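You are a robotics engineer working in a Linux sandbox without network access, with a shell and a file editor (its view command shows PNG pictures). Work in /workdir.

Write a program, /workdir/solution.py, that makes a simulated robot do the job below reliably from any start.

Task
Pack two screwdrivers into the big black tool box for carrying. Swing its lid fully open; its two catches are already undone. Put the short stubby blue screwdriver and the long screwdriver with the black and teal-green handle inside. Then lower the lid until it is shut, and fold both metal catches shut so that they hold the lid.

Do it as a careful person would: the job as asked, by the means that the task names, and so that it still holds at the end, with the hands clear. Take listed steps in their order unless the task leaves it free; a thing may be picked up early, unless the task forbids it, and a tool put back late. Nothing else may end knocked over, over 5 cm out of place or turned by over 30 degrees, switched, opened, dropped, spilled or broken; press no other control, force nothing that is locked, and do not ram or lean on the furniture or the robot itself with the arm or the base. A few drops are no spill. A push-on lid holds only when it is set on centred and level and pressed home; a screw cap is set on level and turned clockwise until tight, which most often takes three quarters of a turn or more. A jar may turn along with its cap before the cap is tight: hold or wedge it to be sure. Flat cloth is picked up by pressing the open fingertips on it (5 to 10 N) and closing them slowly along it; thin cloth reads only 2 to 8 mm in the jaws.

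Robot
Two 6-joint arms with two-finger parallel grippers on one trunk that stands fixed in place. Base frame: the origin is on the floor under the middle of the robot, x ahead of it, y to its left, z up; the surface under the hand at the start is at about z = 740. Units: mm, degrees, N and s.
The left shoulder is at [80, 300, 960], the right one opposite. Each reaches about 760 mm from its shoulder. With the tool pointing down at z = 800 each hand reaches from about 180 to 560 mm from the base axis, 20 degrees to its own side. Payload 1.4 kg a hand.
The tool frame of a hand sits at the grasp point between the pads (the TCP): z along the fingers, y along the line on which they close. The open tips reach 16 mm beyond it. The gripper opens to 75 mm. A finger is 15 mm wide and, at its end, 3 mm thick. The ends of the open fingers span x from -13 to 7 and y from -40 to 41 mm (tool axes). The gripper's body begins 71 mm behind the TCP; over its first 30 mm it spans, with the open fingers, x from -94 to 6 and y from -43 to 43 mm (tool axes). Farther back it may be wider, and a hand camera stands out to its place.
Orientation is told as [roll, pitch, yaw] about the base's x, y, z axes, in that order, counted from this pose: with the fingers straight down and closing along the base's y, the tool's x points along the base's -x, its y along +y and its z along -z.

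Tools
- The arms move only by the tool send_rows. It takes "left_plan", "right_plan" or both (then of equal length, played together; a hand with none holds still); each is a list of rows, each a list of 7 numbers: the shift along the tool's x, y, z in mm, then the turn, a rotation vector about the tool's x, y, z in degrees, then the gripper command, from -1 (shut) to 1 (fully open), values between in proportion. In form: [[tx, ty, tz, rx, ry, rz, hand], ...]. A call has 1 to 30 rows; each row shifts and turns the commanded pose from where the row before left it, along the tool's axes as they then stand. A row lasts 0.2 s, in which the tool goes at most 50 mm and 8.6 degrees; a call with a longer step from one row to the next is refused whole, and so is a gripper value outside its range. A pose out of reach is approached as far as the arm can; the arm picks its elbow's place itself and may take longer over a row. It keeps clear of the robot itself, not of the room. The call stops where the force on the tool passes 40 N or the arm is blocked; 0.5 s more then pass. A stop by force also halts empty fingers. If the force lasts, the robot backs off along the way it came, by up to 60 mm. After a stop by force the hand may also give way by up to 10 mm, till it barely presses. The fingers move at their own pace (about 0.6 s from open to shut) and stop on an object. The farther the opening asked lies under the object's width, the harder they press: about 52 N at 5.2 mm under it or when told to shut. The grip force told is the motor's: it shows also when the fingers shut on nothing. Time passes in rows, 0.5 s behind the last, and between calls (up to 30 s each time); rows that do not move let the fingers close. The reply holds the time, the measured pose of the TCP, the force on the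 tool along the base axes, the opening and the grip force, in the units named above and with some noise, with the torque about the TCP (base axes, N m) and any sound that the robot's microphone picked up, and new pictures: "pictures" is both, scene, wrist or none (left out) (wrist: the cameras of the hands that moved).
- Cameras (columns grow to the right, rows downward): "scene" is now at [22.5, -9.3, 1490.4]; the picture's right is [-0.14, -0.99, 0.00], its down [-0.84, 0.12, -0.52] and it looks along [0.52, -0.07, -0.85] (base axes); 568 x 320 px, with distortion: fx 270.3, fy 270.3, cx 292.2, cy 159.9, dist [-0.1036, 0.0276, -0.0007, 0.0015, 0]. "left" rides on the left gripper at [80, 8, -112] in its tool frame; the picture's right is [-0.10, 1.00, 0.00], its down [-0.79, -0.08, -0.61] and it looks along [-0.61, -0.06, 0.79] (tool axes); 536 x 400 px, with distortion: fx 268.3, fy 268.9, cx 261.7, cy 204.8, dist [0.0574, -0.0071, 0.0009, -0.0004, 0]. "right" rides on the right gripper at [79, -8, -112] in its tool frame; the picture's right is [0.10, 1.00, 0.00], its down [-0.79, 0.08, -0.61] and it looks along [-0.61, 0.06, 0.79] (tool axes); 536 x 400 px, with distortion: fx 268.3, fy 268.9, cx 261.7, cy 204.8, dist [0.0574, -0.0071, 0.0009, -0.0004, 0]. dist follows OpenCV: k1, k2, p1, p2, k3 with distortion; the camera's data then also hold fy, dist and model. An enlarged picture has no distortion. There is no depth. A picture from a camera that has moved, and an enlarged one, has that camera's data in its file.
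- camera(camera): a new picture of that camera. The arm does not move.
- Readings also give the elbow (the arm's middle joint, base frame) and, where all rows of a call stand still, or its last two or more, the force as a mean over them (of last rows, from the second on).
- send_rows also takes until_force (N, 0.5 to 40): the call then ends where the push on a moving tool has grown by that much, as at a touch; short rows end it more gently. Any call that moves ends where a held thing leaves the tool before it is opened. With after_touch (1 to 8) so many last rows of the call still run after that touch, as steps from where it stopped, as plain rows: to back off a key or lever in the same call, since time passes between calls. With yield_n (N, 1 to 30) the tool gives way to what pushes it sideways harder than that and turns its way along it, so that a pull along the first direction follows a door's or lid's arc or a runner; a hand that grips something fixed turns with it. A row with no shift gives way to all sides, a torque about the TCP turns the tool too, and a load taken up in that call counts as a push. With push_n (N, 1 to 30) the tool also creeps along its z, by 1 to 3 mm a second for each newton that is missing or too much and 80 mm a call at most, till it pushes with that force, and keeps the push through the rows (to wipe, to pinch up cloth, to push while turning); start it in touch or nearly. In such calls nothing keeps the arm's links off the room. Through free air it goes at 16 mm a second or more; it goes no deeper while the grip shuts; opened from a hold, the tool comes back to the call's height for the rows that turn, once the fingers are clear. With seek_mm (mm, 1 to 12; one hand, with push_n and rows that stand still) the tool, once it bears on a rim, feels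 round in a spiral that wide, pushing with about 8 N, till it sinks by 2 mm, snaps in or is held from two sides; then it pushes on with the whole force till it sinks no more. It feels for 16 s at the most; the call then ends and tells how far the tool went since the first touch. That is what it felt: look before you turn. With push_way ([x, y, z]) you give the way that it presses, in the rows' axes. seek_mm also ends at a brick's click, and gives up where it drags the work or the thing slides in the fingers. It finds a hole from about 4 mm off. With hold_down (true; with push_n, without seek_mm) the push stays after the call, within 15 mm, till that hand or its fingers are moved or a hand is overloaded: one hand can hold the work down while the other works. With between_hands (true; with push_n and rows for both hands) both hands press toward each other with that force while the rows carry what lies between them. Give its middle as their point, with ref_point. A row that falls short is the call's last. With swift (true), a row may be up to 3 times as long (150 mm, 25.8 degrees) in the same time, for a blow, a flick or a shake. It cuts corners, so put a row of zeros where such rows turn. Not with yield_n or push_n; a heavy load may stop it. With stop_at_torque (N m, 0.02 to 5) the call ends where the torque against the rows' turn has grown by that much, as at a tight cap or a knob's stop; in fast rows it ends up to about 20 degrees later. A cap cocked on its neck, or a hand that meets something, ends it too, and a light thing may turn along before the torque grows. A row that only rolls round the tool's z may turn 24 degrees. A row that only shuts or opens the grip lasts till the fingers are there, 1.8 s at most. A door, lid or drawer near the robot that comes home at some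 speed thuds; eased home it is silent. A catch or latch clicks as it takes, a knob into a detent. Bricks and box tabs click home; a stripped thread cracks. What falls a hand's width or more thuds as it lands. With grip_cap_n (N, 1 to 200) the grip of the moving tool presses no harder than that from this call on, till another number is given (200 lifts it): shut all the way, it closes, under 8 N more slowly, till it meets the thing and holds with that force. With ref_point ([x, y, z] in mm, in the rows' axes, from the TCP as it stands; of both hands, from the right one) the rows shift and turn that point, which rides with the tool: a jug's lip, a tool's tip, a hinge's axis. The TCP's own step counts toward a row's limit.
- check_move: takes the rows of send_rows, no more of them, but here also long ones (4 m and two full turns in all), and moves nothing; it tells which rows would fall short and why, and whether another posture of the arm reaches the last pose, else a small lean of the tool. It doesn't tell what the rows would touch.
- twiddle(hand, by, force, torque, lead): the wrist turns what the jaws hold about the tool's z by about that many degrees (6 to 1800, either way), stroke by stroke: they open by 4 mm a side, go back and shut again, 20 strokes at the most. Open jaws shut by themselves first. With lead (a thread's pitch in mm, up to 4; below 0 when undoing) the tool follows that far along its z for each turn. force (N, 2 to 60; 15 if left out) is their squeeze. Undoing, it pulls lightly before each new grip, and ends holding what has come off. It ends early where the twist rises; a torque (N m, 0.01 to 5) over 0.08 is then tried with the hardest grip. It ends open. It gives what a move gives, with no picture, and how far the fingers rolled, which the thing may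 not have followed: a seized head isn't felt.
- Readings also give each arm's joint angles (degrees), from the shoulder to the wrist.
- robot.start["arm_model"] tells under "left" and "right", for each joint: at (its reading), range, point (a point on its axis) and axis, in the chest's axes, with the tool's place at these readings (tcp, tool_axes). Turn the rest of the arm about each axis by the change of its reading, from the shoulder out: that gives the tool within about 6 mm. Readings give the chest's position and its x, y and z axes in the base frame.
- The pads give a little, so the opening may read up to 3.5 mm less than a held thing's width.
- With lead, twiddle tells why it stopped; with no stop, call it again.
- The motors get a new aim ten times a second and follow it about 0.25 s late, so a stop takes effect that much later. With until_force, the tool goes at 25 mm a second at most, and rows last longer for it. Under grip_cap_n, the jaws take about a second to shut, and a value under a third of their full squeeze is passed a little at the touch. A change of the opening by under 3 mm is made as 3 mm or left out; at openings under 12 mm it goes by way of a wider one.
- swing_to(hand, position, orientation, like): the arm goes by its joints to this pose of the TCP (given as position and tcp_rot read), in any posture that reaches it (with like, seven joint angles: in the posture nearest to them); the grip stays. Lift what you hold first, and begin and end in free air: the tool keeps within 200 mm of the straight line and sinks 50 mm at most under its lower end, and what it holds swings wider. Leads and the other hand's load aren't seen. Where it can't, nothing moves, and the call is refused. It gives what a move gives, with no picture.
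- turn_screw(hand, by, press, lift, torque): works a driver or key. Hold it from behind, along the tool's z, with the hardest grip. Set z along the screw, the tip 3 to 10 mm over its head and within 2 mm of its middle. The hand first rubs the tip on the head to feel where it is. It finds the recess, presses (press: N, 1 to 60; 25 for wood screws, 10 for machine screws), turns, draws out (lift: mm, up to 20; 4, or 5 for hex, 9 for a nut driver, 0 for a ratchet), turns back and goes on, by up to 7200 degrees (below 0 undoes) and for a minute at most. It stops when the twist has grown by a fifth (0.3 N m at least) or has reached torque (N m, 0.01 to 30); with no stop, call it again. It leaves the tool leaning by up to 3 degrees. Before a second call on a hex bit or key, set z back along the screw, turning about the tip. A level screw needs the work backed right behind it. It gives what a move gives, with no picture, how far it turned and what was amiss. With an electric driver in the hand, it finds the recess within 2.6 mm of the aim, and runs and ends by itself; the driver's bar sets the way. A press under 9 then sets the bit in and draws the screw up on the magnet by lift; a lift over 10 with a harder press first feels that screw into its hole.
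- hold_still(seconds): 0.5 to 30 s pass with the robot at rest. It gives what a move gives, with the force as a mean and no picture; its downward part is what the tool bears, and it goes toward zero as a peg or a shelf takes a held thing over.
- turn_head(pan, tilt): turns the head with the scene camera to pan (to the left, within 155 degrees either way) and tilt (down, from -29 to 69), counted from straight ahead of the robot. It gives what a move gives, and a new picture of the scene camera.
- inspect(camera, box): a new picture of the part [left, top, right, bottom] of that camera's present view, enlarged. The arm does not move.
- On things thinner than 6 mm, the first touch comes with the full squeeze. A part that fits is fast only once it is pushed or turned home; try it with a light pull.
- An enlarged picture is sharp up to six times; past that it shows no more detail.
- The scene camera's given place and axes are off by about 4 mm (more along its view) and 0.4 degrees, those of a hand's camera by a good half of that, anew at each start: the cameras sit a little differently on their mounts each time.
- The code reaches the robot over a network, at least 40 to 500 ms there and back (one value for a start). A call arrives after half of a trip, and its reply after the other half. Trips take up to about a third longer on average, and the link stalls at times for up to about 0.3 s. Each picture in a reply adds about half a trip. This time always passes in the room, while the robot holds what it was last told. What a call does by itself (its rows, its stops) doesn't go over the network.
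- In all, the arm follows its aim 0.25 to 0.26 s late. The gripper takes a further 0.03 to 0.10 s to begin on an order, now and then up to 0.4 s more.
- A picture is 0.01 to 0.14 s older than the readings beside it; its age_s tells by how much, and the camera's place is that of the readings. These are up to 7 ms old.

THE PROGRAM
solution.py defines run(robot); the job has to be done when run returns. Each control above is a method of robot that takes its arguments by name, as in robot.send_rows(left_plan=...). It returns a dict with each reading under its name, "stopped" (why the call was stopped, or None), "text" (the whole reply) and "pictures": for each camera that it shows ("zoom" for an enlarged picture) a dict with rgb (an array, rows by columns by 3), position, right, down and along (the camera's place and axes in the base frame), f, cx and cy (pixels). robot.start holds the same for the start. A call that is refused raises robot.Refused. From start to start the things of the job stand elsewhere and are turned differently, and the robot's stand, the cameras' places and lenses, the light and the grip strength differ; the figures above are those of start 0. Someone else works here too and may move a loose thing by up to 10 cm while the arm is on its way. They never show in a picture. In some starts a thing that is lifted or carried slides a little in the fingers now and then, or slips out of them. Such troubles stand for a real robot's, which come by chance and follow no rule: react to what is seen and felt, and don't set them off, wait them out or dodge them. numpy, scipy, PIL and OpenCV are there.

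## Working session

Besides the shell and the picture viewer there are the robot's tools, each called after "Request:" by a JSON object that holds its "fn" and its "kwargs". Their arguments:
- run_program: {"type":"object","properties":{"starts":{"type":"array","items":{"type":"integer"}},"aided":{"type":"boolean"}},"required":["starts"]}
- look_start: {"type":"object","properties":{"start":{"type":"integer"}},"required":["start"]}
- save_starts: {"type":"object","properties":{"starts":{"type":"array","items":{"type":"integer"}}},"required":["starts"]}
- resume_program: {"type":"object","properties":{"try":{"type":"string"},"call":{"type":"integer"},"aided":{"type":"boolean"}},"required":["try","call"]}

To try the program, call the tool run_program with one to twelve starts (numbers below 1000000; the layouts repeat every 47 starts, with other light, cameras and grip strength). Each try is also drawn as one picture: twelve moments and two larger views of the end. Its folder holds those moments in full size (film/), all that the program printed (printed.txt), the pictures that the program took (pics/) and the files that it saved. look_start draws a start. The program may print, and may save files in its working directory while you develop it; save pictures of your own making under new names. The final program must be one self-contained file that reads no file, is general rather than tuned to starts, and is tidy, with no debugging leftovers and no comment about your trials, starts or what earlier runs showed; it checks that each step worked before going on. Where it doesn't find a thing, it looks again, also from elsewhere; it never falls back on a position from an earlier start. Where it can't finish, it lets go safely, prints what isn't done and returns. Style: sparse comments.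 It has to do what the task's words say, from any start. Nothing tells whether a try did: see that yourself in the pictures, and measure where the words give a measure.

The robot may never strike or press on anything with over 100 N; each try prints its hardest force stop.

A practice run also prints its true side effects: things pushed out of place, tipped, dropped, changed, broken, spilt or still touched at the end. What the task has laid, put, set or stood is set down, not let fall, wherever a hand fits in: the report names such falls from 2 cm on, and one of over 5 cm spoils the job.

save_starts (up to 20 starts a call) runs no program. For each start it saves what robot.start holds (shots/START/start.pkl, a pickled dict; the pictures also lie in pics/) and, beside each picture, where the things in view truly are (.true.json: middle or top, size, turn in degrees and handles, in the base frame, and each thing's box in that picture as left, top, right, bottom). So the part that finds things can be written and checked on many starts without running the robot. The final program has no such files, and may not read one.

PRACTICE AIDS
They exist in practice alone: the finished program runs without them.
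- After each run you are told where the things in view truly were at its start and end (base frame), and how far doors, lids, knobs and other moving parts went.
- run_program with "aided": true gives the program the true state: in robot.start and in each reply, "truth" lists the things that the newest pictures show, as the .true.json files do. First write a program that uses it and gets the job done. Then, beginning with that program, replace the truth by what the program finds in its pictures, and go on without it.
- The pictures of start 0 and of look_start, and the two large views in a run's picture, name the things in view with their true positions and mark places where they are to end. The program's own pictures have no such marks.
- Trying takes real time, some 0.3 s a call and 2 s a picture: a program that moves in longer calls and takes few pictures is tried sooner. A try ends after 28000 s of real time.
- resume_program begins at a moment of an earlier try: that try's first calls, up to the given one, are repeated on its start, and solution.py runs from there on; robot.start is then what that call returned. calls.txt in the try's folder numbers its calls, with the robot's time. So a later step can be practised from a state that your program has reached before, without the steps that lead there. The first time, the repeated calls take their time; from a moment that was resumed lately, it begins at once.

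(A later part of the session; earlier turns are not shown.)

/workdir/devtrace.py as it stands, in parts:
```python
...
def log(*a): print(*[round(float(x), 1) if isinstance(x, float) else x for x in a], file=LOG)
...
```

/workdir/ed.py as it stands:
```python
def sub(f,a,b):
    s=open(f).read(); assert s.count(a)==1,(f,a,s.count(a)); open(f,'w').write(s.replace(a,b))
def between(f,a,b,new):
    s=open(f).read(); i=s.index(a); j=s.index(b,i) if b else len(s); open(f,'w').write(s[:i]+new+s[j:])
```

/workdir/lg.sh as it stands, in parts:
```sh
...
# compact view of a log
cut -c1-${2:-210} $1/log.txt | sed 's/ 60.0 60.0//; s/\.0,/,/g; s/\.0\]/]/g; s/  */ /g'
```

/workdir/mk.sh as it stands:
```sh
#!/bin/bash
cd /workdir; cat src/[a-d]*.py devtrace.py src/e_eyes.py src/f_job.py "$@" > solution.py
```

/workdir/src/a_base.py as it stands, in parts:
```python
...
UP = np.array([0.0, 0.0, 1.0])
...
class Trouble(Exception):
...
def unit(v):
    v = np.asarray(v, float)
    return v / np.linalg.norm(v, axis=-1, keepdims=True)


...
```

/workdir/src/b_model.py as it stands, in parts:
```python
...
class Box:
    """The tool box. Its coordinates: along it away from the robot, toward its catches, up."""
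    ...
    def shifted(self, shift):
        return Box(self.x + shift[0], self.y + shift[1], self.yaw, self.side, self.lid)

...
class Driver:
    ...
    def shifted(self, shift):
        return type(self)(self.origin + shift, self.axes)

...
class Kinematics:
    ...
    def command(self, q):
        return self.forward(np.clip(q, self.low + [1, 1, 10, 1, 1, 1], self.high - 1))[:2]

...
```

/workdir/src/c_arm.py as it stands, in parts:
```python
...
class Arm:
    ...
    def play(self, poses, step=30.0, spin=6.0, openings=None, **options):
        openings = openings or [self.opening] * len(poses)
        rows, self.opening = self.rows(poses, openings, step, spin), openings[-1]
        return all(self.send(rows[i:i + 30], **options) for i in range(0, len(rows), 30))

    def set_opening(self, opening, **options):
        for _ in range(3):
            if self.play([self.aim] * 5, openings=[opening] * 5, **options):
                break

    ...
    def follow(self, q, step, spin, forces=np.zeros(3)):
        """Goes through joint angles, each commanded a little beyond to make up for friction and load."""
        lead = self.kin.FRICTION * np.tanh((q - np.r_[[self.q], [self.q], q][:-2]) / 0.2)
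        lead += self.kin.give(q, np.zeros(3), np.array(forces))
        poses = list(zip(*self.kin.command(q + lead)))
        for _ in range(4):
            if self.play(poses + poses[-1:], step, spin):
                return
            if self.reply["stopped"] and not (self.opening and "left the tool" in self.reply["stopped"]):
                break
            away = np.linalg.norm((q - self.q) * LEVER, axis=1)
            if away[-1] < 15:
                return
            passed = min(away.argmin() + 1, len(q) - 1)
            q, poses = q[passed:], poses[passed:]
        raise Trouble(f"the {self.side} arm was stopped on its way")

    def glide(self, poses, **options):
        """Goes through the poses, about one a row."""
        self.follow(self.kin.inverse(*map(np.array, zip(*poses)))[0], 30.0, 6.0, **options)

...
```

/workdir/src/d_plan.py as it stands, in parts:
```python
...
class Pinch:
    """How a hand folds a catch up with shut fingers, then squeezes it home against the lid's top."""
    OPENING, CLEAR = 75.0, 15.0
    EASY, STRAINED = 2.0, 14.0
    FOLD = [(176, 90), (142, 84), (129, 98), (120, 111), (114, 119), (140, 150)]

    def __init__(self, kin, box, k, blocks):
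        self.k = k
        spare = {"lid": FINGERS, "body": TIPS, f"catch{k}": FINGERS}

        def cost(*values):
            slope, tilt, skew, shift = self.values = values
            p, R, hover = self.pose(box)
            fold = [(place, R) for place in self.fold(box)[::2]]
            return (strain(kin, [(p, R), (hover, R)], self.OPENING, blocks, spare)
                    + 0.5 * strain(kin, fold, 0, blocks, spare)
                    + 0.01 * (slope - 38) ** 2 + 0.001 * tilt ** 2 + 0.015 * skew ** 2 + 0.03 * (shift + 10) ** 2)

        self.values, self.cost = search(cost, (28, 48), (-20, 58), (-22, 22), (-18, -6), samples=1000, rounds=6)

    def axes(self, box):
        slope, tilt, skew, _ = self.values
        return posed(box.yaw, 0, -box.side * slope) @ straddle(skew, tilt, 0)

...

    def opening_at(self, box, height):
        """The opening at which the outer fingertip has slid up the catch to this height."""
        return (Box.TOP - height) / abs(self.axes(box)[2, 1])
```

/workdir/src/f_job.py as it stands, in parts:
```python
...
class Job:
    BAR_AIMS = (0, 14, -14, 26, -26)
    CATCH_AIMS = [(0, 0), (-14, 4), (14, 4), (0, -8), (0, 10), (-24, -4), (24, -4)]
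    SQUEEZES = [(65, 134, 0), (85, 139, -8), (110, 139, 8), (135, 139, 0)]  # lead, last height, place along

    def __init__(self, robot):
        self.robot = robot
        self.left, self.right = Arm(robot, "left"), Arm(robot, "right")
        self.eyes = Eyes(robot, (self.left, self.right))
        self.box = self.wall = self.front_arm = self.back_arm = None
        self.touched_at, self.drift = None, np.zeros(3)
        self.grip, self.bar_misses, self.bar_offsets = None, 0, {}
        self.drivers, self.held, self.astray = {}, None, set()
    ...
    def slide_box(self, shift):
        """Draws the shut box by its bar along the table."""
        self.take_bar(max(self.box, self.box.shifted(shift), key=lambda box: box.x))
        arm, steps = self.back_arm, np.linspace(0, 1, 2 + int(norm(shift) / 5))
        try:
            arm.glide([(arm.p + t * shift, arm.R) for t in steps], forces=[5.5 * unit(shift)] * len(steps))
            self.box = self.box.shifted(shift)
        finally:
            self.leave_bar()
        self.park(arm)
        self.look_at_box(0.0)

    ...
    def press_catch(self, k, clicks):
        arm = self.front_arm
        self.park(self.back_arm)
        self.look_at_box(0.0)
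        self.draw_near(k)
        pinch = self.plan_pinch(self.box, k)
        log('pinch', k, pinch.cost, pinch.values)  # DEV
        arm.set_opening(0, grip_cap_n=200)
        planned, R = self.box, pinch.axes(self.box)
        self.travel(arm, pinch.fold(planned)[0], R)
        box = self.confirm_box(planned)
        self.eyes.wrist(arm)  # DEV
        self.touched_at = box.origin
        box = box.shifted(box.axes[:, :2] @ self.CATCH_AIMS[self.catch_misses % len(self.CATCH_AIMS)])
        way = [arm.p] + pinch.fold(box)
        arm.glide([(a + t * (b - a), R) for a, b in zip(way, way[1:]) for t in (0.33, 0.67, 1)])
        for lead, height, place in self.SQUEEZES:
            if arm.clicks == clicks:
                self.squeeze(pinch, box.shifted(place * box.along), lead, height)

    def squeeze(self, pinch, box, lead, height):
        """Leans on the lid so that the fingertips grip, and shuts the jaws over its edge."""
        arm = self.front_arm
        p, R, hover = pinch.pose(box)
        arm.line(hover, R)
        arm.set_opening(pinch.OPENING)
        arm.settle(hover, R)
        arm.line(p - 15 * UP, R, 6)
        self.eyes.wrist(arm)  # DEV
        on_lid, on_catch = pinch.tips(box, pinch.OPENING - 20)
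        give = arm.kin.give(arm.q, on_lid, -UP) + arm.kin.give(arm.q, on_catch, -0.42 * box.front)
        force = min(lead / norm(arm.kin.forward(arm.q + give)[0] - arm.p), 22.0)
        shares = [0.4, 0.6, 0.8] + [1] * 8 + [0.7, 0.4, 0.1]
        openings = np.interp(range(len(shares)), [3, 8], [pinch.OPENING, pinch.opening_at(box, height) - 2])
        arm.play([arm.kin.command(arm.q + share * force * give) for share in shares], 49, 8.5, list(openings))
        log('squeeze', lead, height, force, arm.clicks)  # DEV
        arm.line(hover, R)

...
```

```bash
cd /workdir && python - <<'EOF'
from ed import *
f='src/f_job.py'
sub(f, "    SQUEEZES = [(65, 134, 0), (85, 139, -8), (110, 139, 8), (135, 139, 0)]  # lead, last height, place along\n",
       "    SQUEEZES = [(70, 0), (90, -8), (110, 8), (130, 0)]  # the command's lead, the place along the box\n")
sub(f, """        for lead, height, place in self.SQUEEZES:
            if arm.clicks == clicks:
                self.squeeze(pinch, box.shifted(place * box.along), lead, height)

    def squeeze(self, pinch, box, lead, height):""", """        for lead, place in self.SQUEEZES:
            if arm.clicks == clicks:
                self.squeeze(pinch, box.shifted(place * box.along), lead)

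    def squeeze(self, pinch, box, lead):""")
sub(f, "-0.42 * box.front", "-0.5 * box.front")
between(f, "        shares = [0.4, 0.6, 0.8]", "        arm.play([arm.kin.command(arm.q + share", """        shares = [0.3, 0.6, 0.8] + [1] * 6 + [0.7, 0.4, 0.1]
        openings = [pinch.OPENING - step for step in (0, 0, 5, 10, 13)] + [pinch.SHUT] * 7
""")
sub(f, "49, 8.5, list(openings))", "49, 8.5, openings)")
sub(f, "log('squeeze', lead, height, force, arm.clicks)", "log('squeeze', lead, 0, force, arm.clicks)")
f='src/d_plan.py'
sub(f, "OPENING, CLEAR = 75.0, 15.0", "OPENING, SHUT, CLEAR = 75.0, 24.0, 15.0")
sub(f, "(28, 48), (-20, 58)", "(28, 45), (-20, 58)")
sub(f, '''

    def opening_at(self, box, height):
        """The opening at which the outer fingertip has slid up the catch to this height."""
        return (Box.TOP - height) / abs(self.axes(box)[2, 1])''', '')
EOF
cat ed.py; sed -n '/def squeeze/,/def restore_box/p' src/f_job.py; for r in 109 157 144; do echo "== $r"; grep -B7 -A2 "TROUBLE the right arm was stopped" runs/035_start$r/log.txt | grep -v "   fit" | sed -E 's/ 60.0 60.0//; s/; the commanded pose is now the measured one//g; s/  */ /g' | cut -c1-260; done
```

```text
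def sub(f,a,b):
    s=open(f).read(); assert s.count(a)==1,(f,a,s.count(a)); open(f,'w').write(s.replace(a,b))
def between(f,a,b,new):
    s=open(f).read(); i=s.index(a); j=s.index(b,i) if b else len(s); open(f,'w').write(s[:i]+new+s[j:])
    def squeeze(self, pinch, box, lead):
        """Leans on the lid so that the fingertips grip, and shuts the jaws over its edge."""
        arm = self.front_arm
        p, R, hover = pinch.pose(box)
        arm.line(hover, R)
        arm.set_opening(pinch.OPENING)
        arm.settle(hover, R)
        arm.line(p - 15 * UP, R, 6)
        self.eyes.wrist(arm)  # DEV
        on_lid, on_catch = pinch.tips(box, pinch.OPENING - 20)
        give = arm.kin.give(arm.q, on_lid, -UP) + arm.kin.give(arm.q, on_catch, -0.5 * box.front)
        force = min(lead / norm(arm.kin.forward(arm.q + give)[0] - arm.p), 22.0)
        shares = [0.3, 0.6, 0.8] + [1] * 6 + [0.7, 0.4, 0.1]
        openings = [pinch.OPENING - step for step in (0, 0, 5, 10, 13)] + [pinch.SHUT] * 7
        arm.play([arm.kin.command(arm.q + share * force * give) for share in shares], 49, 8.5, openings)
        log('squeeze', lead, 0, force, arm.clicks)  # DEV
        arm.line(hover, R)

    def restore_box(self):
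== 109
 r t173.3 p[ 300 -234 776] lag[-2 -1 1] F[-1 0 0] w54.1 box [519.0, 75.0] 176.0 105.0 scre[ 376 -227 756]94/89 
 r t174.4 p[ 304 -232 779] lag[-6 -2 -3] F[ 0 0 -2] w54.1 box [519.0, 75.0] 176.0 105.0 scre[ 376 -227 756]94/89 
 r t176.7 p[ 304 -233 749] lag[ 2 -1 4] F[0 0 5] w54.1 box [519.0, 75.0] 176.0 105.0 scre[ 376 -227 756]94/89 
 r t177.6 p[ 304 -233 749] lag[0 0 0] F[0 0 0] w54.1 box [519.0, 75.0] 176.0 105.0 scre[ 376 -227 756]94/89 
 r t179.5 p[ 304 -233 749] lag[0 0 0] F[ 1 1 -1] w29.4 box [519.0, 75.0] 176.0 105.0 scre[ 376 -228 756]96/89 
grasp miss [-1.8 -2.1 -3.1]
 r t181.6 p[ 300 -234 828] lag[-4 -2 -3] F[ 0 0 -3] w0.0 box [519.0, 75.0] 176.0 105.0 scre[ 374 -204 756]14/90 stopped in row 8 (right hand): the held thing left the tool heard: thud stopped in row 8 (right hand): the held thing left the tool
TROUBLE the right arm was stopped on its way
 seen box [503.9 70.5] -3.5 103.8 52 [6, 32, 32, 52, 51, 51] ERR [-15.1 -4.5] -0.1 -1.2
== 157
 r t187.1 p[ 361 -198 751] lag[2 1 2] F[0 0 2] w53.9 box [630.0, 122.0] -177.0 105.0 scre[ 476 -177 756]94/89 
 r t188.3 p[ 363 -198 753] lag[-2 -1 -4] F[ 2 2 -2] w53.9 box [630.0, 122.0] -177.0 105.0 scre[ 476 -177 756]94/89 
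 r t190.5 p[ 365 -198 740] lag[-10 -2 16] F[-18 -1 30] w53.7 box [630.0, 122.0] -177.0 105.0 scre[ 476 -177 756]94/89 
 r t192.0 p[ 364 -198 740] lag[-1 0 0] F[-1 0 2] w53.7 box [630.0, 122.0] -177.0 105.0 scre[ 476 -177 756]94/89 
 r t193.9 p[ 364 -197 740] lag[-1 0 0] F[0 0 0] w29.6 box [630.0, 122.0] -177.0 105.0 scre[ 476 -176 756]98/89 
grasp miss [-8. -1.6 10.5]
 r t196.2 p[ 345 -201 800] lag[-9 -5 -6] F[ 0 0 -3] w0.0 box [630.0, 122.0] -177.0 105.0 scre[ 453 -189 756]96/89 stopped in row 7 (right hand): the held thing left the tool stopped in row 7 (right hand): the held thing left the tool
TROUBLE the right arm was stopped on its way
 seen box [627.6 119.4] 3.0 105.0 66 [18, 38, 38, 66, 64, 63] ERR [-2.4 -2.6] 0.1 0.0
== 144
 r t474.9 p[556 94 918] lag[ 7 -4 2] F[-3 -3 0] w44.2 box [599.0, 88.0] 169.0 -0.0 0.0 0.0 
 r t476.2 p[553 94 915] lag[12 -4 -4] F[3 2 1] w44.2 box [599.0, 88.0] 169.0 -0.0 0.0 0.0 
 r t479.9 p[552 93 913] lag[11 -5 -6] F[2 1 0] w18.1 box [599.0, 89.0] 169.0 -0.0 0.0 0.0 
 r t482.1 p[598 67 928] lag[-71 22 5] F[ 0 0 -1] w0.0 box [601.0, 88.0] 169.0 -0.0 0.0 0.0 stopped in row 5 (right hand): the held thing left the tool stopped in row 5 (right hand): the held thing left the tool
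 r t483.2 p[598 67 928] lag[0 0 0] F[-1 -1 -1] w0.0 box [601.0, 88.0] 169.0 -0.0 0.0 0.0 
 r t485.3 p[598 67 928] lag[0 0 0] F[0 1 1] w36.0 box [601.0, 88.0] 169.0 -0.0 0.0 0.0 
 r t487.6 p[564 35 972] lag[ 2 2 -5] F[4 3 0] w36.0 box [601.0, 88.0] 169.0 -0.0 0.0 0.0 
TROUBLE the right arm was stopped on its way
 r t493.4 p[ 298 -271 951] lag[2 1 1] F[2 1 1] w36.0 box [601.0, 88.0] 169.0 -0.0 0.0 0.0 
 seen box [595. 90.1] -10.4 0.0 35 [35, 34, 34] ERR [-6. 2.1] 0.3 0.0
--
 r t506.4 p[535 80 939] lag[-1 -4 2] F[-5 -3 0] w43.9 box [601.0, 88.0] 169.0 -0.0 0.0 0.0 
 r t508.5 p[549 93 918] lag[-2 -4 1] F[-5 -4 0] w43.9 box [601.0, 88.0] 169.0 -0.0 0.0 0.0 
 r t512.2 p[550 91 917] lag[-1 -5 0] F[-4 -4 1] w17.4 box [601.0, 89.0] 169.0 -0.0 0.0 0.0 
 r t515.3 p[600 62 930] lag[-65 18 3] F[ 0 0 -1] w0.0 box [609.0, 88.0] 169.0 -0.0 0.0 0.0 stopped in row 8 (right hand): the held thing left the tool stopped in row 8 (right hand): the held thing left the tool
 r t516.5 p[600 62 930] lag[0 0 0] F[ 1 -1 0] w0.0 box [609.0, 88.0] 169.0 -0.0 0.0 0.0 
 r t518.6 p[600 62 930] lag[0 0 0] F[1 1 0] w36.0 box [609.0, 88.0] 169.0 -0.0 0.0 0.0 
 r t520.8 p[567 32 975] lag[ 3 3 -4] F[4 4 1] w36.0 box [609.0, 88.0] 169.0 -0.0 0.0 0.0 
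TROUBLE the right arm was stopped on its way
 r t526.7 p[ 299 -270 951] lag[3 1 0] F[2 2 1] w36.0 box [609.0, 88.0] 169.0 -0.0 0.0 0.0 
 seen box [604.4 89.7] -10.9 0.0 34 [25, 34, 34] ERR [-4.6 1.7] -0.2 0.0
```

```bash
cd /workdir && for d in runs/03[0-5]_*; do grep -B1 -A1 "^grasp miss" $d/log.txt | grep -v "^--" | awk -v d=${d#runs/} '{ if (NR%3==1) {match($0,/w[0-9.]+/); w=substr($0,RSTART,RLENGTH); match($0,/p\[[^]]*\]/); p=substr($0,RSTART,RLENGTH)} else if (NR%3==0) {match($0,/w[0-9.]+/); printf "%s %s>%s %s; ", substr(p,length(p)-3,3), w, substr($0,RSTART,RLENGTH), ($0 ~ /left the tool/ ? "LEFT" : "")} } END {print d}'; done; grep -c "left the tool" runs/03[0-5]_*/log.txt | tr '\n' ' '
```

```text
754 w29.3>w29.3 ; 749 w29.5>w29.5 ; 030_start100
749 w32.4>w32.4 ; 742 w29.5>w29.5 ; 030_start101
746 w29.5>w29.5 ; 745 w28.8>w28.8 ; 030_start102
766 w29.5>w29.5 ; 755 w28.7>w28.7 ; 030_start96
767 w33.3>w33.3 ; 754 w28.9>w28.9 ; 030_start98
749 w31.5>w31.5 ; 744 w28.8>w28.8 ; 030_start99
754 w32.5>w32.5 ; 745 w29.7>w29.7 ; 031_start103
753 w32.1>w32.1 ; 745 w28.9>w28.9 ; 031_start104
757 w32.7>w32.7 ; 753 w28.9>w28.9 ; 031_start105
751 w29.4>w29.4 ; 750 w26.6>w26.6 ; 031_start106
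755 w30.8>w30.4 ; 031_start107
747 w30.0>w30.0 ; 746 w29.5>w0.0 LEFT; 746 w29.8>w29.8 ; 031_start108
759 w30.4>w30.4 ; 031_start109
746 w32.4>w32.4 ; 737 w29.6>w29.6 ; 031_start110
032_start105
033_start107
757 w33.5>w33.5 ; 756 w28.9>w28.9 ; 034_start105
752 w29.4>w29.4 ; 748 w29.4>w29.4 ; 034_start106
756 w30.8>w30.8 ; 753 w32.7>w32.7 ; 034_start107
759 w31.0>w31.0 ; 034_start109
757 w31.3>w31.3 ; 749 w29.4>w0.0 LEFT; 758 w30.4>w29.5 ; 035_start109
764 w32.0>w32.0 ; 753 w29.5>w29.5 ; 035_start126
760 w32.5>w32.5 ; 749 w29.5>w29.5 ; 035_start136
751 w32.2>w32.2 ; 739 w29.5>w29.5 ; 035_start144
753 w33.2>w33.2 ; 744 w29.5>w29.5 ; 035_start151
749 w32.5>w32.5 ; 740 w29.6>w0.0 LEFT; 740 w29.6>w29.6 ; 035_start157
runs/030_start100/log.txt:4 runs/030_start101/log.txt:1 runs/030_start102/log.txt:1 runs/030_start96/log.txt:2 runs/030_start98/log.txt:2 runs/030_start99/log.txt:3 runs/031_start103/log.txt:2 runs/031_start104/log.txt:1 runs/031_start105/log.txt:0 runs/031_start106/log.txt:17 runs/031_start107/log.txt:0 runs/031_start108/log.txt:4 runs/031_start109/log.txt:0 runs/031_start110/log.txt:1 runs/032_start105/log.txt:0 runs/033_start107/log.txt:0 runs/034_start105/log.txt:1 runs/034_start106/log.txt:1 runs/034_start107/log.txt:2 runs/034_start109/log.txt:0 runs/035_start109/log.txt:3 runs/035_start126/log.txt:13 runs/035_start136/log.txt:1 runs/035_start144/log.txt:5 runs/035_start151/log.txt:1 runs/035_start157/log.txt:21 
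```

```bash
cd /workdir && python - <<'EOF'
from ed import *
f='src/f_job.py'
sub(f, """        try:
            arm.glide([(arm.p + t * shift, arm.R) for t in steps], forces=[5.5 * unit(shift)] * len(steps))
""", """        try:
            arm.set_opening(0, grip_cap_n=200)
            arm.glide([(arm.p + t * shift, arm.R) for t in steps], forces=[5.5 * unit(shift) - UP] * len(steps))
""")
f='src/c_arm.py'
sub(f, """            if self.reply["stopped"] and not (self.opening and "left the tool" in self.reply["stopped"]):
                break
""", """            lost = "left the tool" in (self.reply["stopped"] or "")
            if lost and not self.opening:
                raise Trouble(f"the {self.side} hand lost its hold")
            if self.reply["stopped"] and not lost:
                break
""")
EOF
./mk.sh
```

```text
(no output)
```

Request:
{"fn": "run_program", "kwargs": {"starts": [111,112,113,114,115,116], "aided": true}}

```text
start 111: the program ran to its end; ended at 357 s after 123 calls; force stops 0; side effects: none; picture: runs/045_start111/film.png
truly, at the start (base frame, mm): tool box lid middle [601.0, -1.0, 896.0], turned to -0.0 degrees (shut 0.0, open 105.0); stubby screwdriver middle [610.0, -190.0, 755.0], turned 90.0 degrees; tool box middle [600.0, -6.0, 801.0], turned 173.0 degrees; screwdriver middle [476.0, -277.0, 756.0], turned 94.0 degrees; tool box left catch middle [725.0, 107.0, 835.0], turned to 60.0 degrees (shut 0.0, open 60.0); tool box right catch middle [506.0, 133.0, 835.0], turned to 60.0 degrees (shut 0.0, open 60.0); dusting brush middle [405.0, 270.0, 748.0], turned -178.0 degrees; sponge middle [370.0, 370.0, 756.0]; washer middle [440.0, -325.0, 741.0], turned 90.0 degrees; washer bag middle [448.0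, -360.0, 748.0]; washer middle [451.0, -337.0, 741.0], turned 90.0 degrees; warranty leaflet middle [385.0, -201.0, 740.0], its own corners [[431.0, -263.0, 740.0], [428.0, -138.0, 740.0], [338.0, -140.0, 740.0], [341.0, -265.0, 741.0]], 100% lying open; fan lead middle [533.0, -322.0, 742.0]; drive dock middle [606.0, 300.0, 773.0], turned 90.0 degrees; dock cord middle [524.0, 437.0, 746.0]; spray bottle middle [375.0, 525.0, 875.0], turned 110.0 degrees
truly, at the end (base frame, mm): tool box lid middle [601.0, -6.0, 896.0], turned to -0.0 degrees (shut 0.0, open 105.0); tool box middle [601.0, -11.0, 801.0], turned 174.0 degrees; tool box left catch middle [722.0, 86.0, 854.0], turned to 0.0 degrees (shut 0.0, open 60.0); tool box right catch middle [503.0, 110.0, 854.0], turned to 0.0 degrees (shut 0.0, open 60.0); spray bottle trigger middle [388.0, 491.0, 965.0], turned to -0.0 degrees (shut 0.0, open 20.0); central radiator screw middle [460.0, -458.0, 989.0], turned to 720.0 degrees (shut 720.0, open 0.0); sponge middle [370.0, 370.0, 756.0]; dusting brush middle [405.0, 270.0, 748.0], turned -178.0 degrees; spray bottle middle [375.0, 525.0, 875.0], turned 110.0 degrees; warranty leaflet middle [388.0, -212.0, 740.0], its own corners [[437.0, -272.0, 740.0], [429.0, -147.0, 741.0], [339.0, -152.0, 740.0], [347.0, -277.0, 740.0]], 100% lying open; washer middle [440.0, -325.0, 741.0], turned 90.0 degrees; washer bag middle [448.0, -360.0, 748.0]; supply switch middle [321.0, -574.0, 800.0], turned to -10.0 degrees (shut -10.0, open 10.0); fan connector middle [502.0, -385.0, 743.0], turned 173.0 degrees; computer middle [479.0, -586.0, 922.0], turned 85.0 degrees; fan lead middle [533.0, -322.0, 742.0]
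truly, parts that move: tool box lid turns from 0 (shut) to 105 (open) degrees: -0 at the start, -0 to 105 on the way, -0 at the end; tool box left catch turns from 0 (shut) to 60 (open) degrees: 60 at the start, 0 to 60 on the way, 0 at the end; tool box right catch turns from 0 (shut) to 60 (open) degrees: 60 at the start, 0 to 60 on the way, 0 at the end; case fan rotor turns from 0 (shut) to 360 (open) degrees: -0 at the start, -0 to -0 on the way, -0 at the end; speed dial turns from 0 (shut) to 270 (open) degrees: 0 at the start, 0 to 0 on the way, 0 at the end; tester switch turns from -10 (shut) to 10 (open) degrees: -10 at the start, -10 to -10 on the way, -10 at the end; dock switch turns from -10 (shut) to 10 (open) degrees: -10 at the start, -10 to -10 on the way, -10 at the end; spray bottle trigger turns from 0 (shut) to 20 (open) degrees: -0 at the start, -0 to -0 on the way, -0 at the end
Both screwdrivers are in the box, its lid is shut and both catches have clicked.

start 112: the program ran to its end; ended at 326 s after 118 calls; force stops 0; side effects: none; picture: runs/045_start112/film.png
truly, at the start (base frame, mm): tool box lid middle [592.0, 42.0, 896.0], turned to -0.0 degrees (shut 0.0, open 105.0); stubby screwdriver middle [610.0, -140.0, 755.0], turned 90.0 degrees; tool box middle [591.0, 47.0, 801.0], turned 6.0 degrees; screwdriver middle [476.0, -227.0, 756.0], turned 94.0 degrees; tool box left catch middle [494.0, -90.0, 835.0], turned to 60.0 degrees (shut 0.0, open 60.0); tool box right catch middle [713.0, -69.0, 835.0], turned to 60.0 degrees (shut 0.0, open 60.0); dusting brush middle [405.0, 320.0, 748.0], turned -178.0 degrees; washer bag middle [448.0, -310.0, 748.0]; washer middle [440.0, -275.0, 741.0],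 turned 90.0 degrees; washer middle [451.0, -287.0, 741.0], turned 90.0 degrees; sponge middle [370.0, 420.0, 756.0]; fan connector middle [502.0, -335.0, 743.0], turned 173.0 degrees; fan lead middle [533.0, -272.0, 742.0]; warranty leaflet middle [385.0, -151.0, 740.0], its own corners [[431.0, -213.0, 740.0], [428.0, -88.0, 740.0], [338.0, -90.0, 740.0], [341.0, -215.0, 741.0]], 100% lying open; computer middle [479.0, -536.0, 922.0], turned 85.0 degrees; case fan rotor middle [592.0, -307.0, 753.0], turned to -0.0 degrees (shut 0.0, open 360.0)
truly, at the end (base frame, mm): tool box lid middle [592.0, 47.0, 896.0], turned to -0.0 degrees (shut 0.0, open 105.0); tool box middle [591.0, 52.0, 801.0], turned 5.0 degrees; tool box left catch middle [492.0, -67.0, 854.0], turned to 0.0 degrees (shut 0.0, open 60.0); tool box right catch middle [711.0, -46.0, 854.0], turned to 0.0 degrees (shut 0.0, open 60.0); central radiator screw middle [460.0, -408.0, 989.0], turned to 720.0 degrees (shut 720.0, open 0.0); spray bottle trigger middle [388.0, 541.0, 965.0], turned to -0.0 degrees (shut 0.0, open 20.0); sponge middle [370.0, 420.0, 756.0]; dusting brush middle [405.0, 320.0, 748.0], turned -178.0 degrees; washer bag middle [448.0, -310.0, 748.0]; warranty leaflet middle [385.0, -163.0, 740.0], its own corners [[431.0, -224.0, 740.0], [429.0, -99.0, 741.0], [339.0, -101.0, 740.0], [341.0, -226.0, 740.0]], 100% lying open; spray bottle middle [375.0, 575.0, 875.0], turned 110.0 degrees; supply switch middle [321.0, -524.0, 800.0], turned to -10.0 degrees (shut -10.0, open 10.0); computer middle [479.0, -536.0, 922.0], turned 85.0 degrees; fan connector middle [502.0, -335.0, 743.0], turned 173.0 degrees; fan lead middle [533.0, -272.0, 742.0]; dock cord middle [524.0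, 487.0, 746.0]
truly, parts that move: tool box lid turns from 0 (shut) to 105 (open) degrees: -0 at the start, -0 to 105 on the way, -0 at the end; tool box left catch turns from 0 (shut) to 60 (open) degrees: 60 at the start, 0 to 60 on the way, 0 at the end; tool box right catch turns from 0 (shut) to 60 (open) degrees: 60 at the start, 0 to 60 on the way, 0 at the end; case fan rotor turns from 0 (shut) to 360 (open) degrees: -0 at the start, -0 to -0 on the way, -0 at the end; central radiator screw turns from 720 (shut) to 0 (open) degrees: 720 at the start, 720 to 720 on the way, 720 at the end; dock switch turns from -10 (shut) to 10 (open) degrees: -10 at the start, -10 to -10 on the way, -10 at the end; speed dial turns from 0 (shut) to 270 (open) degrees: 0 at the start, 0 to 0 on the way, 0 at the end; tester switch turns from -10 (shut) to 10 (open) degrees: -10 at the start, -10 to -10 on the way, -10 at the end
Both screwdrivers are in the box, its lid is shut and both catches have clicked.

start 113: the program ran to its end; ended at 341 s after 123 calls; force stops 0; side effects: none; picture: runs/045_start113/film.png
truly, at the start (base frame, mm): tool box lid middle [570.0, 63.0, 896.0], turned to -0.0 degrees (shut 0.0, open 105.0); stubby screwdriver middle [610.0, -140.0, 755.0], turned 90.0 degrees; tool box middle [570.0, 58.0, 801.0], turned 177.0 degrees; screwdriver middle [476.0, -227.0, 756.0], turned 94.0 degrees; tool box left catch middle [686.0, 179.0, 835.0], turned to 60.0 degrees (shut 0.0, open 60.0); tool box right catch middle [466.0, 190.0, 835.0], turned to 60.0 degrees (shut 0.0, open 60.0); dusting brush middle [405.0, 320.0, 748.0], turned -178.0 degrees; washer bag middle [448.0, -310.0, 748.0]; washer middle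 [440.0, -275.0, 741.0], turned 90.0 degrees; washer middle [451.0, -287.0, 741.0], turned 90.0 degrees; sponge middle [370.0, 420.0, 756.0]; fan connector middle [502.0, -335.0, 743.0], turned 173.0 degrees; fan lead middle [533.0, -272.0, 742.0]; warranty leaflet middle [385.0, -151.0, 740.0], its own corners [[431.0, -213.0, 740.0], [428.0, -88.0, 740.0], [338.0, -90.0, 740.0], [341.0, -215.0, 741.0]], 100% lying open; computer middle [479.0, -536.0, 922.0], turned 85.0 degrees; case fan rotor middle [592.0, -307.0, 753.0], turned to -0.0 degrees (shut 0.0, open 360.0)
truly, at the end (base frame, mm): tool box lid middle [571.0, 56.0, 896.0], turned to -0.0 degrees (shut 0.0, open 105.0); tool box middle [571.0, 51.0, 801.0], turned 177.0 degrees; tool box left catch middle [686.0, 155.0, 854.0], turned to 0.0 degrees (shut 0.0, open 60.0); tool box right catch middle [466.0, 165.0, 854.0], turned to 0.0 degrees (shut 0.0, open 60.0); central radiator screw middle [460.0, -408.0, 989.0], turned to 720.0 degrees (shut 720.0, open 0.0); dusting brush middle [405.0, 320.0, 748.0], turned -178.0 degrees; sponge middle [370.0, 420.0, 756.0]; washer bag middle [448.0, -310.0, 748.0]; warranty leaflet middle [385.0, -163.0, 740.0], its own corners [[431.0, -225.0, 740.0], [429.0, -100.0, 741.0], [339.0, -102.0, 740.0], [341.0, -226.0, 740.0]], 100% lying open; supply switch middle [321.0, -524.0, 800.0], turned to -10.0 degrees (shut -10.0, open 10.0); computer middle [479.0, -536.0, 922.0], turned 85.0 degrees; spray bottle middle [375.0, 575.0, 875.0], turned 110.0 degrees; fan connector middle [502.0, -335.0, 743.0], turned 173.0 degrees; fan lead middle [533.0, -272.0, 742.0]; dock cord middle [524.0, 487.0, 746.0]; drive dock middle [606.0, 350.0, 773.0], turned 90.0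 degrees
truly, parts that move: tool box lid turns from 0 (shut) to 105 (open) degrees: -0 at the start, -0 to 105 on the way, -0 at the end; tool box left catch turns from 0 (shut) to 60 (open) degrees: 60 at the start, 0 to 60 on the way, 0 at the end; tool box right catch turns from 0 (shut) to 60 (open) degrees: 60 at the start, 0 to 60 on the way, 0 at the end; case fan rotor turns from 0 (shut) to 360 (open) degrees: -0 at the start, -0 to -0 on the way, -0 at the end; central radiator screw turns from 720 (shut) to 0 (open) degrees: 720 at the start, 720 to 720 on the way, 720 at the end; speed dial turns from 0 (shut) to 270 (open) degrees: 0 at the start, 0 to 0 on the way, 0 at the end; dock switch turns from -10 (shut) to 10 (open) degrees: -10 at the start, -10 to -10 on the way, -10 at the end; tester switch turns from -10 (shut) to 10 (open) degrees: -10 at the start, -10 to -10 on the way, -10 at the end
Both screwdrivers are in the box, its lid is shut and both catches have clicked.

start 114: the program ran to its end; ended at 399 s after 165 calls; force stops 0; side effects: none; picture: runs/045_start114/film.png
truly, at the start (base frame, mm): tool box lid middle [578.0, 56.0, 896.0], turned to -0.0 degrees (shut 0.0, open 105.0); stubby screwdriver middle [610.0, -140.0, 755.0], turned 90.0 degrees; tool box middle [578.0, 61.0, 801.0], turned 0.0 degrees; screwdriver middle [476.0, -227.0, 756.0], turned 94.0 degrees; tool box left catch middle [467.0, -65.0, 835.0], turned to 60.0 degrees (shut 0.0, open 60.0); tool box right catch middle [687.0, -67.0, 835.0], turned to 60.0 degrees (shut 0.0, open 60.0); dusting brush middle [405.0, 320.0, 748.0], turned -178.0 degrees; washer bag middle [448.0, -310.0, 748.0]; washer middle [440.0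, -275.0, 741.0], turned 90.0 degrees; washer middle [451.0, -287.0, 741.0], turned 90.0 degrees; sponge middle [370.0, 420.0, 756.0]; fan connector middle [502.0, -335.0, 743.0], turned 173.0 degrees; fan lead middle [533.0, -272.0, 742.0]; warranty leaflet middle [385.0, -151.0, 740.0], its own corners [[431.0, -213.0, 740.0], [428.0, -88.0, 740.0], [338.0, -90.0, 740.0], [341.0, -215.0, 741.0]], 100% lying open; computer middle [479.0, -536.0, 922.0], turned 85.0 degrees; case fan rotor middle [592.0, -307.0, 753.0], turned to -0.0 degrees (shut 0.0, open 360.0)
truly, at the end (base frame, mm): tool box lid middle [586.0, 74.0, 896.0], turned to -0.0 degrees (shut 0.0, open 105.0); tool box middle [585.0, 79.0, 801.0], turned 0.0 degrees; tool box left catch middle [476.0, -31.0, 854.0], turned to 0.0 degrees (shut 0.0, open 60.0); tool box right catch middle [696.0, -29.0, 854.0], turned to 0.0 degrees (shut 0.0, open 60.0); central radiator screw middle [460.0, -408.0, 989.0], turned to 720.0 degrees (shut 720.0, open 0.0); washer middle [440.0, -275.0, 741.0], turned 90.0 degrees; washer bag middle [448.0, -310.0, 748.0]; warranty leaflet middle [385.0, -164.0, 740.0], its own corners [[431.0, -225.0, 740.0], [429.0, -100.0, 741.0], [339.0, -102.0, 740.0], [341.0, -227.0, 740.0]], 100% lying open; sponge middle [370.0, 420.0, 756.0]; dusting brush middle [405.0, 320.0, 748.0], turned -178.0 degrees; supply switch middle [321.0, -524.0, 800.0], turned to -10.0 degrees (shut -10.0, open 10.0); computer middle [479.0, -536.0, 922.0], turned 85.0 degrees; fan connector middle [502.0, -335.0, 743.0], turned 173.0 degrees; spray bottle middle [375.0, 575.0, 875.0], turned 110.0 degrees; fan lead middle [533.0, -272.0, 742.0]; case fan rotor middle [592.0, -307.0, 753.0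], turned to -0.0 degrees (shut 0.0, open 360.0)
truly, parts that move: tool box lid turns from 0 (shut) to 105 (open) degrees: -0 at the start, -0 to 105 on the way, -0 at the end; tool box left catch turns from 0 (shut) to 60 (open) degrees: 60 at the start, 0 to 60 on the way, 0 at the end; tool box right catch turns from 0 (shut) to 60 (open) degrees: 60 at the start, 0 to 60 on the way, 0 at the end; case fan rotor turns from 0 (shut) to 360 (open) degrees: -0 at the start, -0 to -0 on the way, -0 at the end; central radiator screw turns from 720 (shut) to 0 (open) degrees: 720 at the start, 720 to 720 on the way, 720 at the end; dock switch turns from -10 (shut) to 10 (open) degrees: -10 at the start, -10 to -10 on the way, -10 at the end; speed dial turns from 0 (shut) to 270 (open) degrees: 0 at the start, 0 to 0 on the way, 0 at the end; tester switch turns from -10 (shut) to 10 (open) degrees: -10 at the start, -10 to -10 on the way, -10 at the end
Hitch: the catch does not click.
Both screwdrivers are in the box, its lid is shut and both catches have clicked.

start 115: the program ran to its end; ended at 628 s after 244 calls; force stops 0; side effects: none; picture: runs/045_start115/film.png
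truly, at the start (base frame, mm): tool box lid middle [576.0, 4.0, 896.0], turned to -0.0 degrees (shut 0.0, open 105.0); stubby screwdriver middle [610.0, -190.0, 755.0], turned 90.0 degrees; tool box middle [576.0, 9.0, 801.0], turned -1.0 degrees; screwdriver middle [476.0, -277.0, 756.0], turned 94.0 degrees; tool box left catch middle [463.0, -115.0, 835.0], turned to 60.0 degrees (shut 0.0, open 60.0); tool box right catch middle [683.0, -121.0, 835.0], turned to 60.0 degrees (shut 0.0, open 60.0); dusting brush middle [405.0, 270.0, 748.0], turned -178.0 degrees; sponge middle [370.0, 370.0, 756.0]; washer middle [440.0, -325.0, 741.0], turned 90.0 degrees; washer bag middle [448.0, -360.0, 748.0]; washer middle [451.0, -337.0, 741.0], turned 90.0 degrees; warranty leaflet middle [385.0, -201.0, 740.0], its own corners [[431.0, -263.0, 740.0], [428.0, -138.0, 740.0], [338.0, -140.0, 740.0], [341.0, -265.0, 741.0]], 100% lying open; fan lead middle [533.0, -322.0, 742.0]; dock cord middle [524.0, 437.0, 746.0]; spray bottle middle [375.0, 525.0, 875.0], turned 110.0 degrees; drive dock middle [606.0, 300.0, 773.0], turned 90.0 degrees
truly, at the end (base frame, mm): tool box lid middle [583.0, 3.0, 896.0], turned to -0.0 degrees (shut 0.0, open 105.0); tool box middle [583.0, 8.0, 801.0], turned 1.0 degrees; tool box left catch middle [475.0, -103.0, 854.0], turned to 0.0 degrees (shut 0.0, open 60.0); tool box right catch middle [695.0, -98.0, 854.0], turned to 0.0 degrees (shut 0.0, open 60.0); spray bottle trigger middle [388.0, 491.0, 965.0], turned to -0.0 degrees (shut 0.0, open 20.0); sponge middle [370.0, 370.0, 756.0]; central radiator screw middle [460.0, -458.0, 989.0], turned to 720.0 degrees (shut 720.0, open 0.0); dusting brush middle [405.0,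 270.0, 748.0], turned -178.0 degrees; spray bottle middle [375.0, 525.0, 875.0], turned 110.0 degrees; warranty leaflet middle [387.0, -213.0, 740.0], its own corners [[430.0, -277.0, 740.0], [434.0, -152.0, 741.0], [344.0, -149.0, 740.0], [340.0, -274.0, 740.0]], 100% lying open; washer middle [440.0, -325.0, 741.0], turned 90.0 degrees; washer bag middle [448.0, -360.0, 748.0]; supply switch middle [321.0, -574.0, 800.0], turned to -10.0 degrees (shut -10.0, open 10.0); fan connector middle [502.0, -385.0, 743.0], turned 173.0 degrees; computer middle [479.0, -586.0, 922.0], turned 85.0 degrees; fan lead middle [533.0, -322.0, 742.0]
truly, parts that move: tool box lid turns from 0 (shut) to 105 (open) degrees: -0 at the start, -0 to 105 on the way, -0 at the end; tool box left catch turns from 0 (shut) to 60 (open) degrees: 60 at the start, 0 to 60 on the way, 0 at the end; tool box right catch turns from 0 (shut) to 60 (open) degrees: 60 at the start, 0 to 60 on the way, 0 at the end; case fan rotor turns from 0 (shut) to 360 (open) degrees: -0 at the start, -0 to -0 on the way, -0 at the end; speed dial turns from 0 (shut) to 270 (open) degrees: 0 at the start, 0 to 0 on the way, 0 at the end; dock switch turns from -10 (shut) to 10 (open) degrees: -10 at the start, -10 to -10 on the way, -10 at the end; tester switch turns from -10 (shut) to 10 (open) degrees: -10 at the start, -10 to -10 on the way, -10 at the end; spray bottle trigger turns from 0 (shut) to 20 (open) degrees: -0 at the start, -0 to -0 on the way, -0 at the end
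Hitch: the catch does not click.
Hitch: the catch does not click.
Both screwdrivers are in the box, its lid is shut and both catches have clicked.

start 116: the program ran to its end; ended at 332 s after 120 calls; force stops 0; side effects: none; picture: runs/045_start116/film.png
truly, at the start (base frame, mm): tool box lid middle [547.0, 132.0, 896.0], turned to -0.0 degrees (shut 0.0, open 105.0); stubby screwdriver middle [560.0, -90.0, 755.0], turned 90.0 degrees; tool box middle [547.0, 137.0, 801.0], turned 0.0 degrees; screwdriver middle [426.0, -177.0, 756.0], turned 94.0 degrees; tool box left catch middle [436.0, 11.0, 835.0], turned to 60.0 degrees (shut 0.0, open 60.0); tool box right catch middle [656.0, 9.0, 835.0], turned to 60.0 degrees (shut 0.0, open 60.0); washer bag middle [398.0, -260.0, 748.0]; washer middle [390.0, -225.0, 741.0], turned 90.0 degrees; washer middle [401.0, -237.0, 741.0], turned 90.0 degrees; dusting brush middle [355.0, 370.0, 748.0], turned -178.0 degrees; fan connector middle [452.0, -285.0, 743.0], turned 173.0 degrees; fan lead middle [483.0, -222.0, 742.0]; warranty leaflet middle [335.0, -101.0, 740.0], its own corners [[381.0, -163.0, 740.0], [378.0, -38.0, 740.0], [288.0, -40.0, 740.0], [291.0, -165.0, 741.0]], 100% lying open; case fan rotor middle [542.0, -257.0, 753.0], turned to -0.0 degrees (shut 0.0, open 360.0); case fan middle [542.0, -257.0, 752.0], turned 118.0 degrees; drive dock middle [556.0, 400.0, 773.0], turned 90.0 degrees
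truly, at the end (base frame, mm): tool box lid middle [552.0, 145.0, 896.0], turned to -0.0 degrees (shut 0.0, open 105.0); tool box middle [552.0, 150.0, 801.0], turned 0.0 degrees; tool box left catch middle [441.0, 42.0, 854.0], turned to 0.0 degrees (shut 0.0, open 60.0); tool box right catch middle [661.0, 40.0, 854.0], turned to 0.0 degrees (shut 0.0, open 60.0); central radiator screw middle [410.0, -358.0, 989.0], turned to 720.0 degrees (shut 720.0, open 0.0); washer middle [391.0, -225.0, 741.0], turned 90.0 degrees; washer bag middle [411.0, -243.0, 745.0]; washer middle [404.0, -233.0, 741.0], turned 89.0 degrees; dusting brush middle [355.0, 370.0, 748.0], turned -178.0 degrees; warranty leaflet middle [335.0, -101.0, 740.0], its own corners [[381.0, -163.0, 740.0], [378.0, -38.0, 740.0], [288.0, -40.0, 740.0], [291.0, -165.0, 741.0]], 100% lying open; computer middle [429.0, -486.0, 922.0], turned 85.0 degrees; fan connector middle [452.0, -285.0, 743.0], turned 173.0 degrees; sponge middle [320.0, 470.0, 756.0]; fan lead middle [483.0, -222.0, 742.0]; supply switch middle [271.0, -474.0, 800.0], turned to -10.0 degrees (shut -10.0, open 10.0); memory module middle [421.0, -503.0, 869.0], turned 85.0 degrees
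truly, parts that move: tool box lid turns from 0 (shut) to 105 (open) degrees: -0 at the start, -0 to 105 on the way, -0 at the end; tool box left catch turns from 0 (shut) to 60 (open) degrees: 60 at the start, 0 to 60 on the way, 0 at the end; tool box right catch turns from 0 (shut) to 60 (open) degrees: 60 at the start, 0 to 60 on the way, 0 at the end; case fan rotor turns from 0 (shut) to 360 (open) degrees: -0 at the start, -0 to -0 on the way, -0 at the end; central radiator screw turns from 720 (shut) to 0 (open) degrees: 720 at the start, 720 to 720 on the way, 720 at the end; dock switch turns from -10 (shut) to 10 (open) degrees: -10 at the start, -10 to -10 on the way, -10 at the end; speed dial turns from 0 (shut) to 270 (open) degrees: 0 at the start, 0 to 0 on the way, 0 at the end; tester switch turns from -10 (shut) to 10 (open) degrees: -10 at the start, -10 to -10 on the way, -10 at the end
Both screwdrivers are in the box, its lid is shut and both catches have clicked.
```

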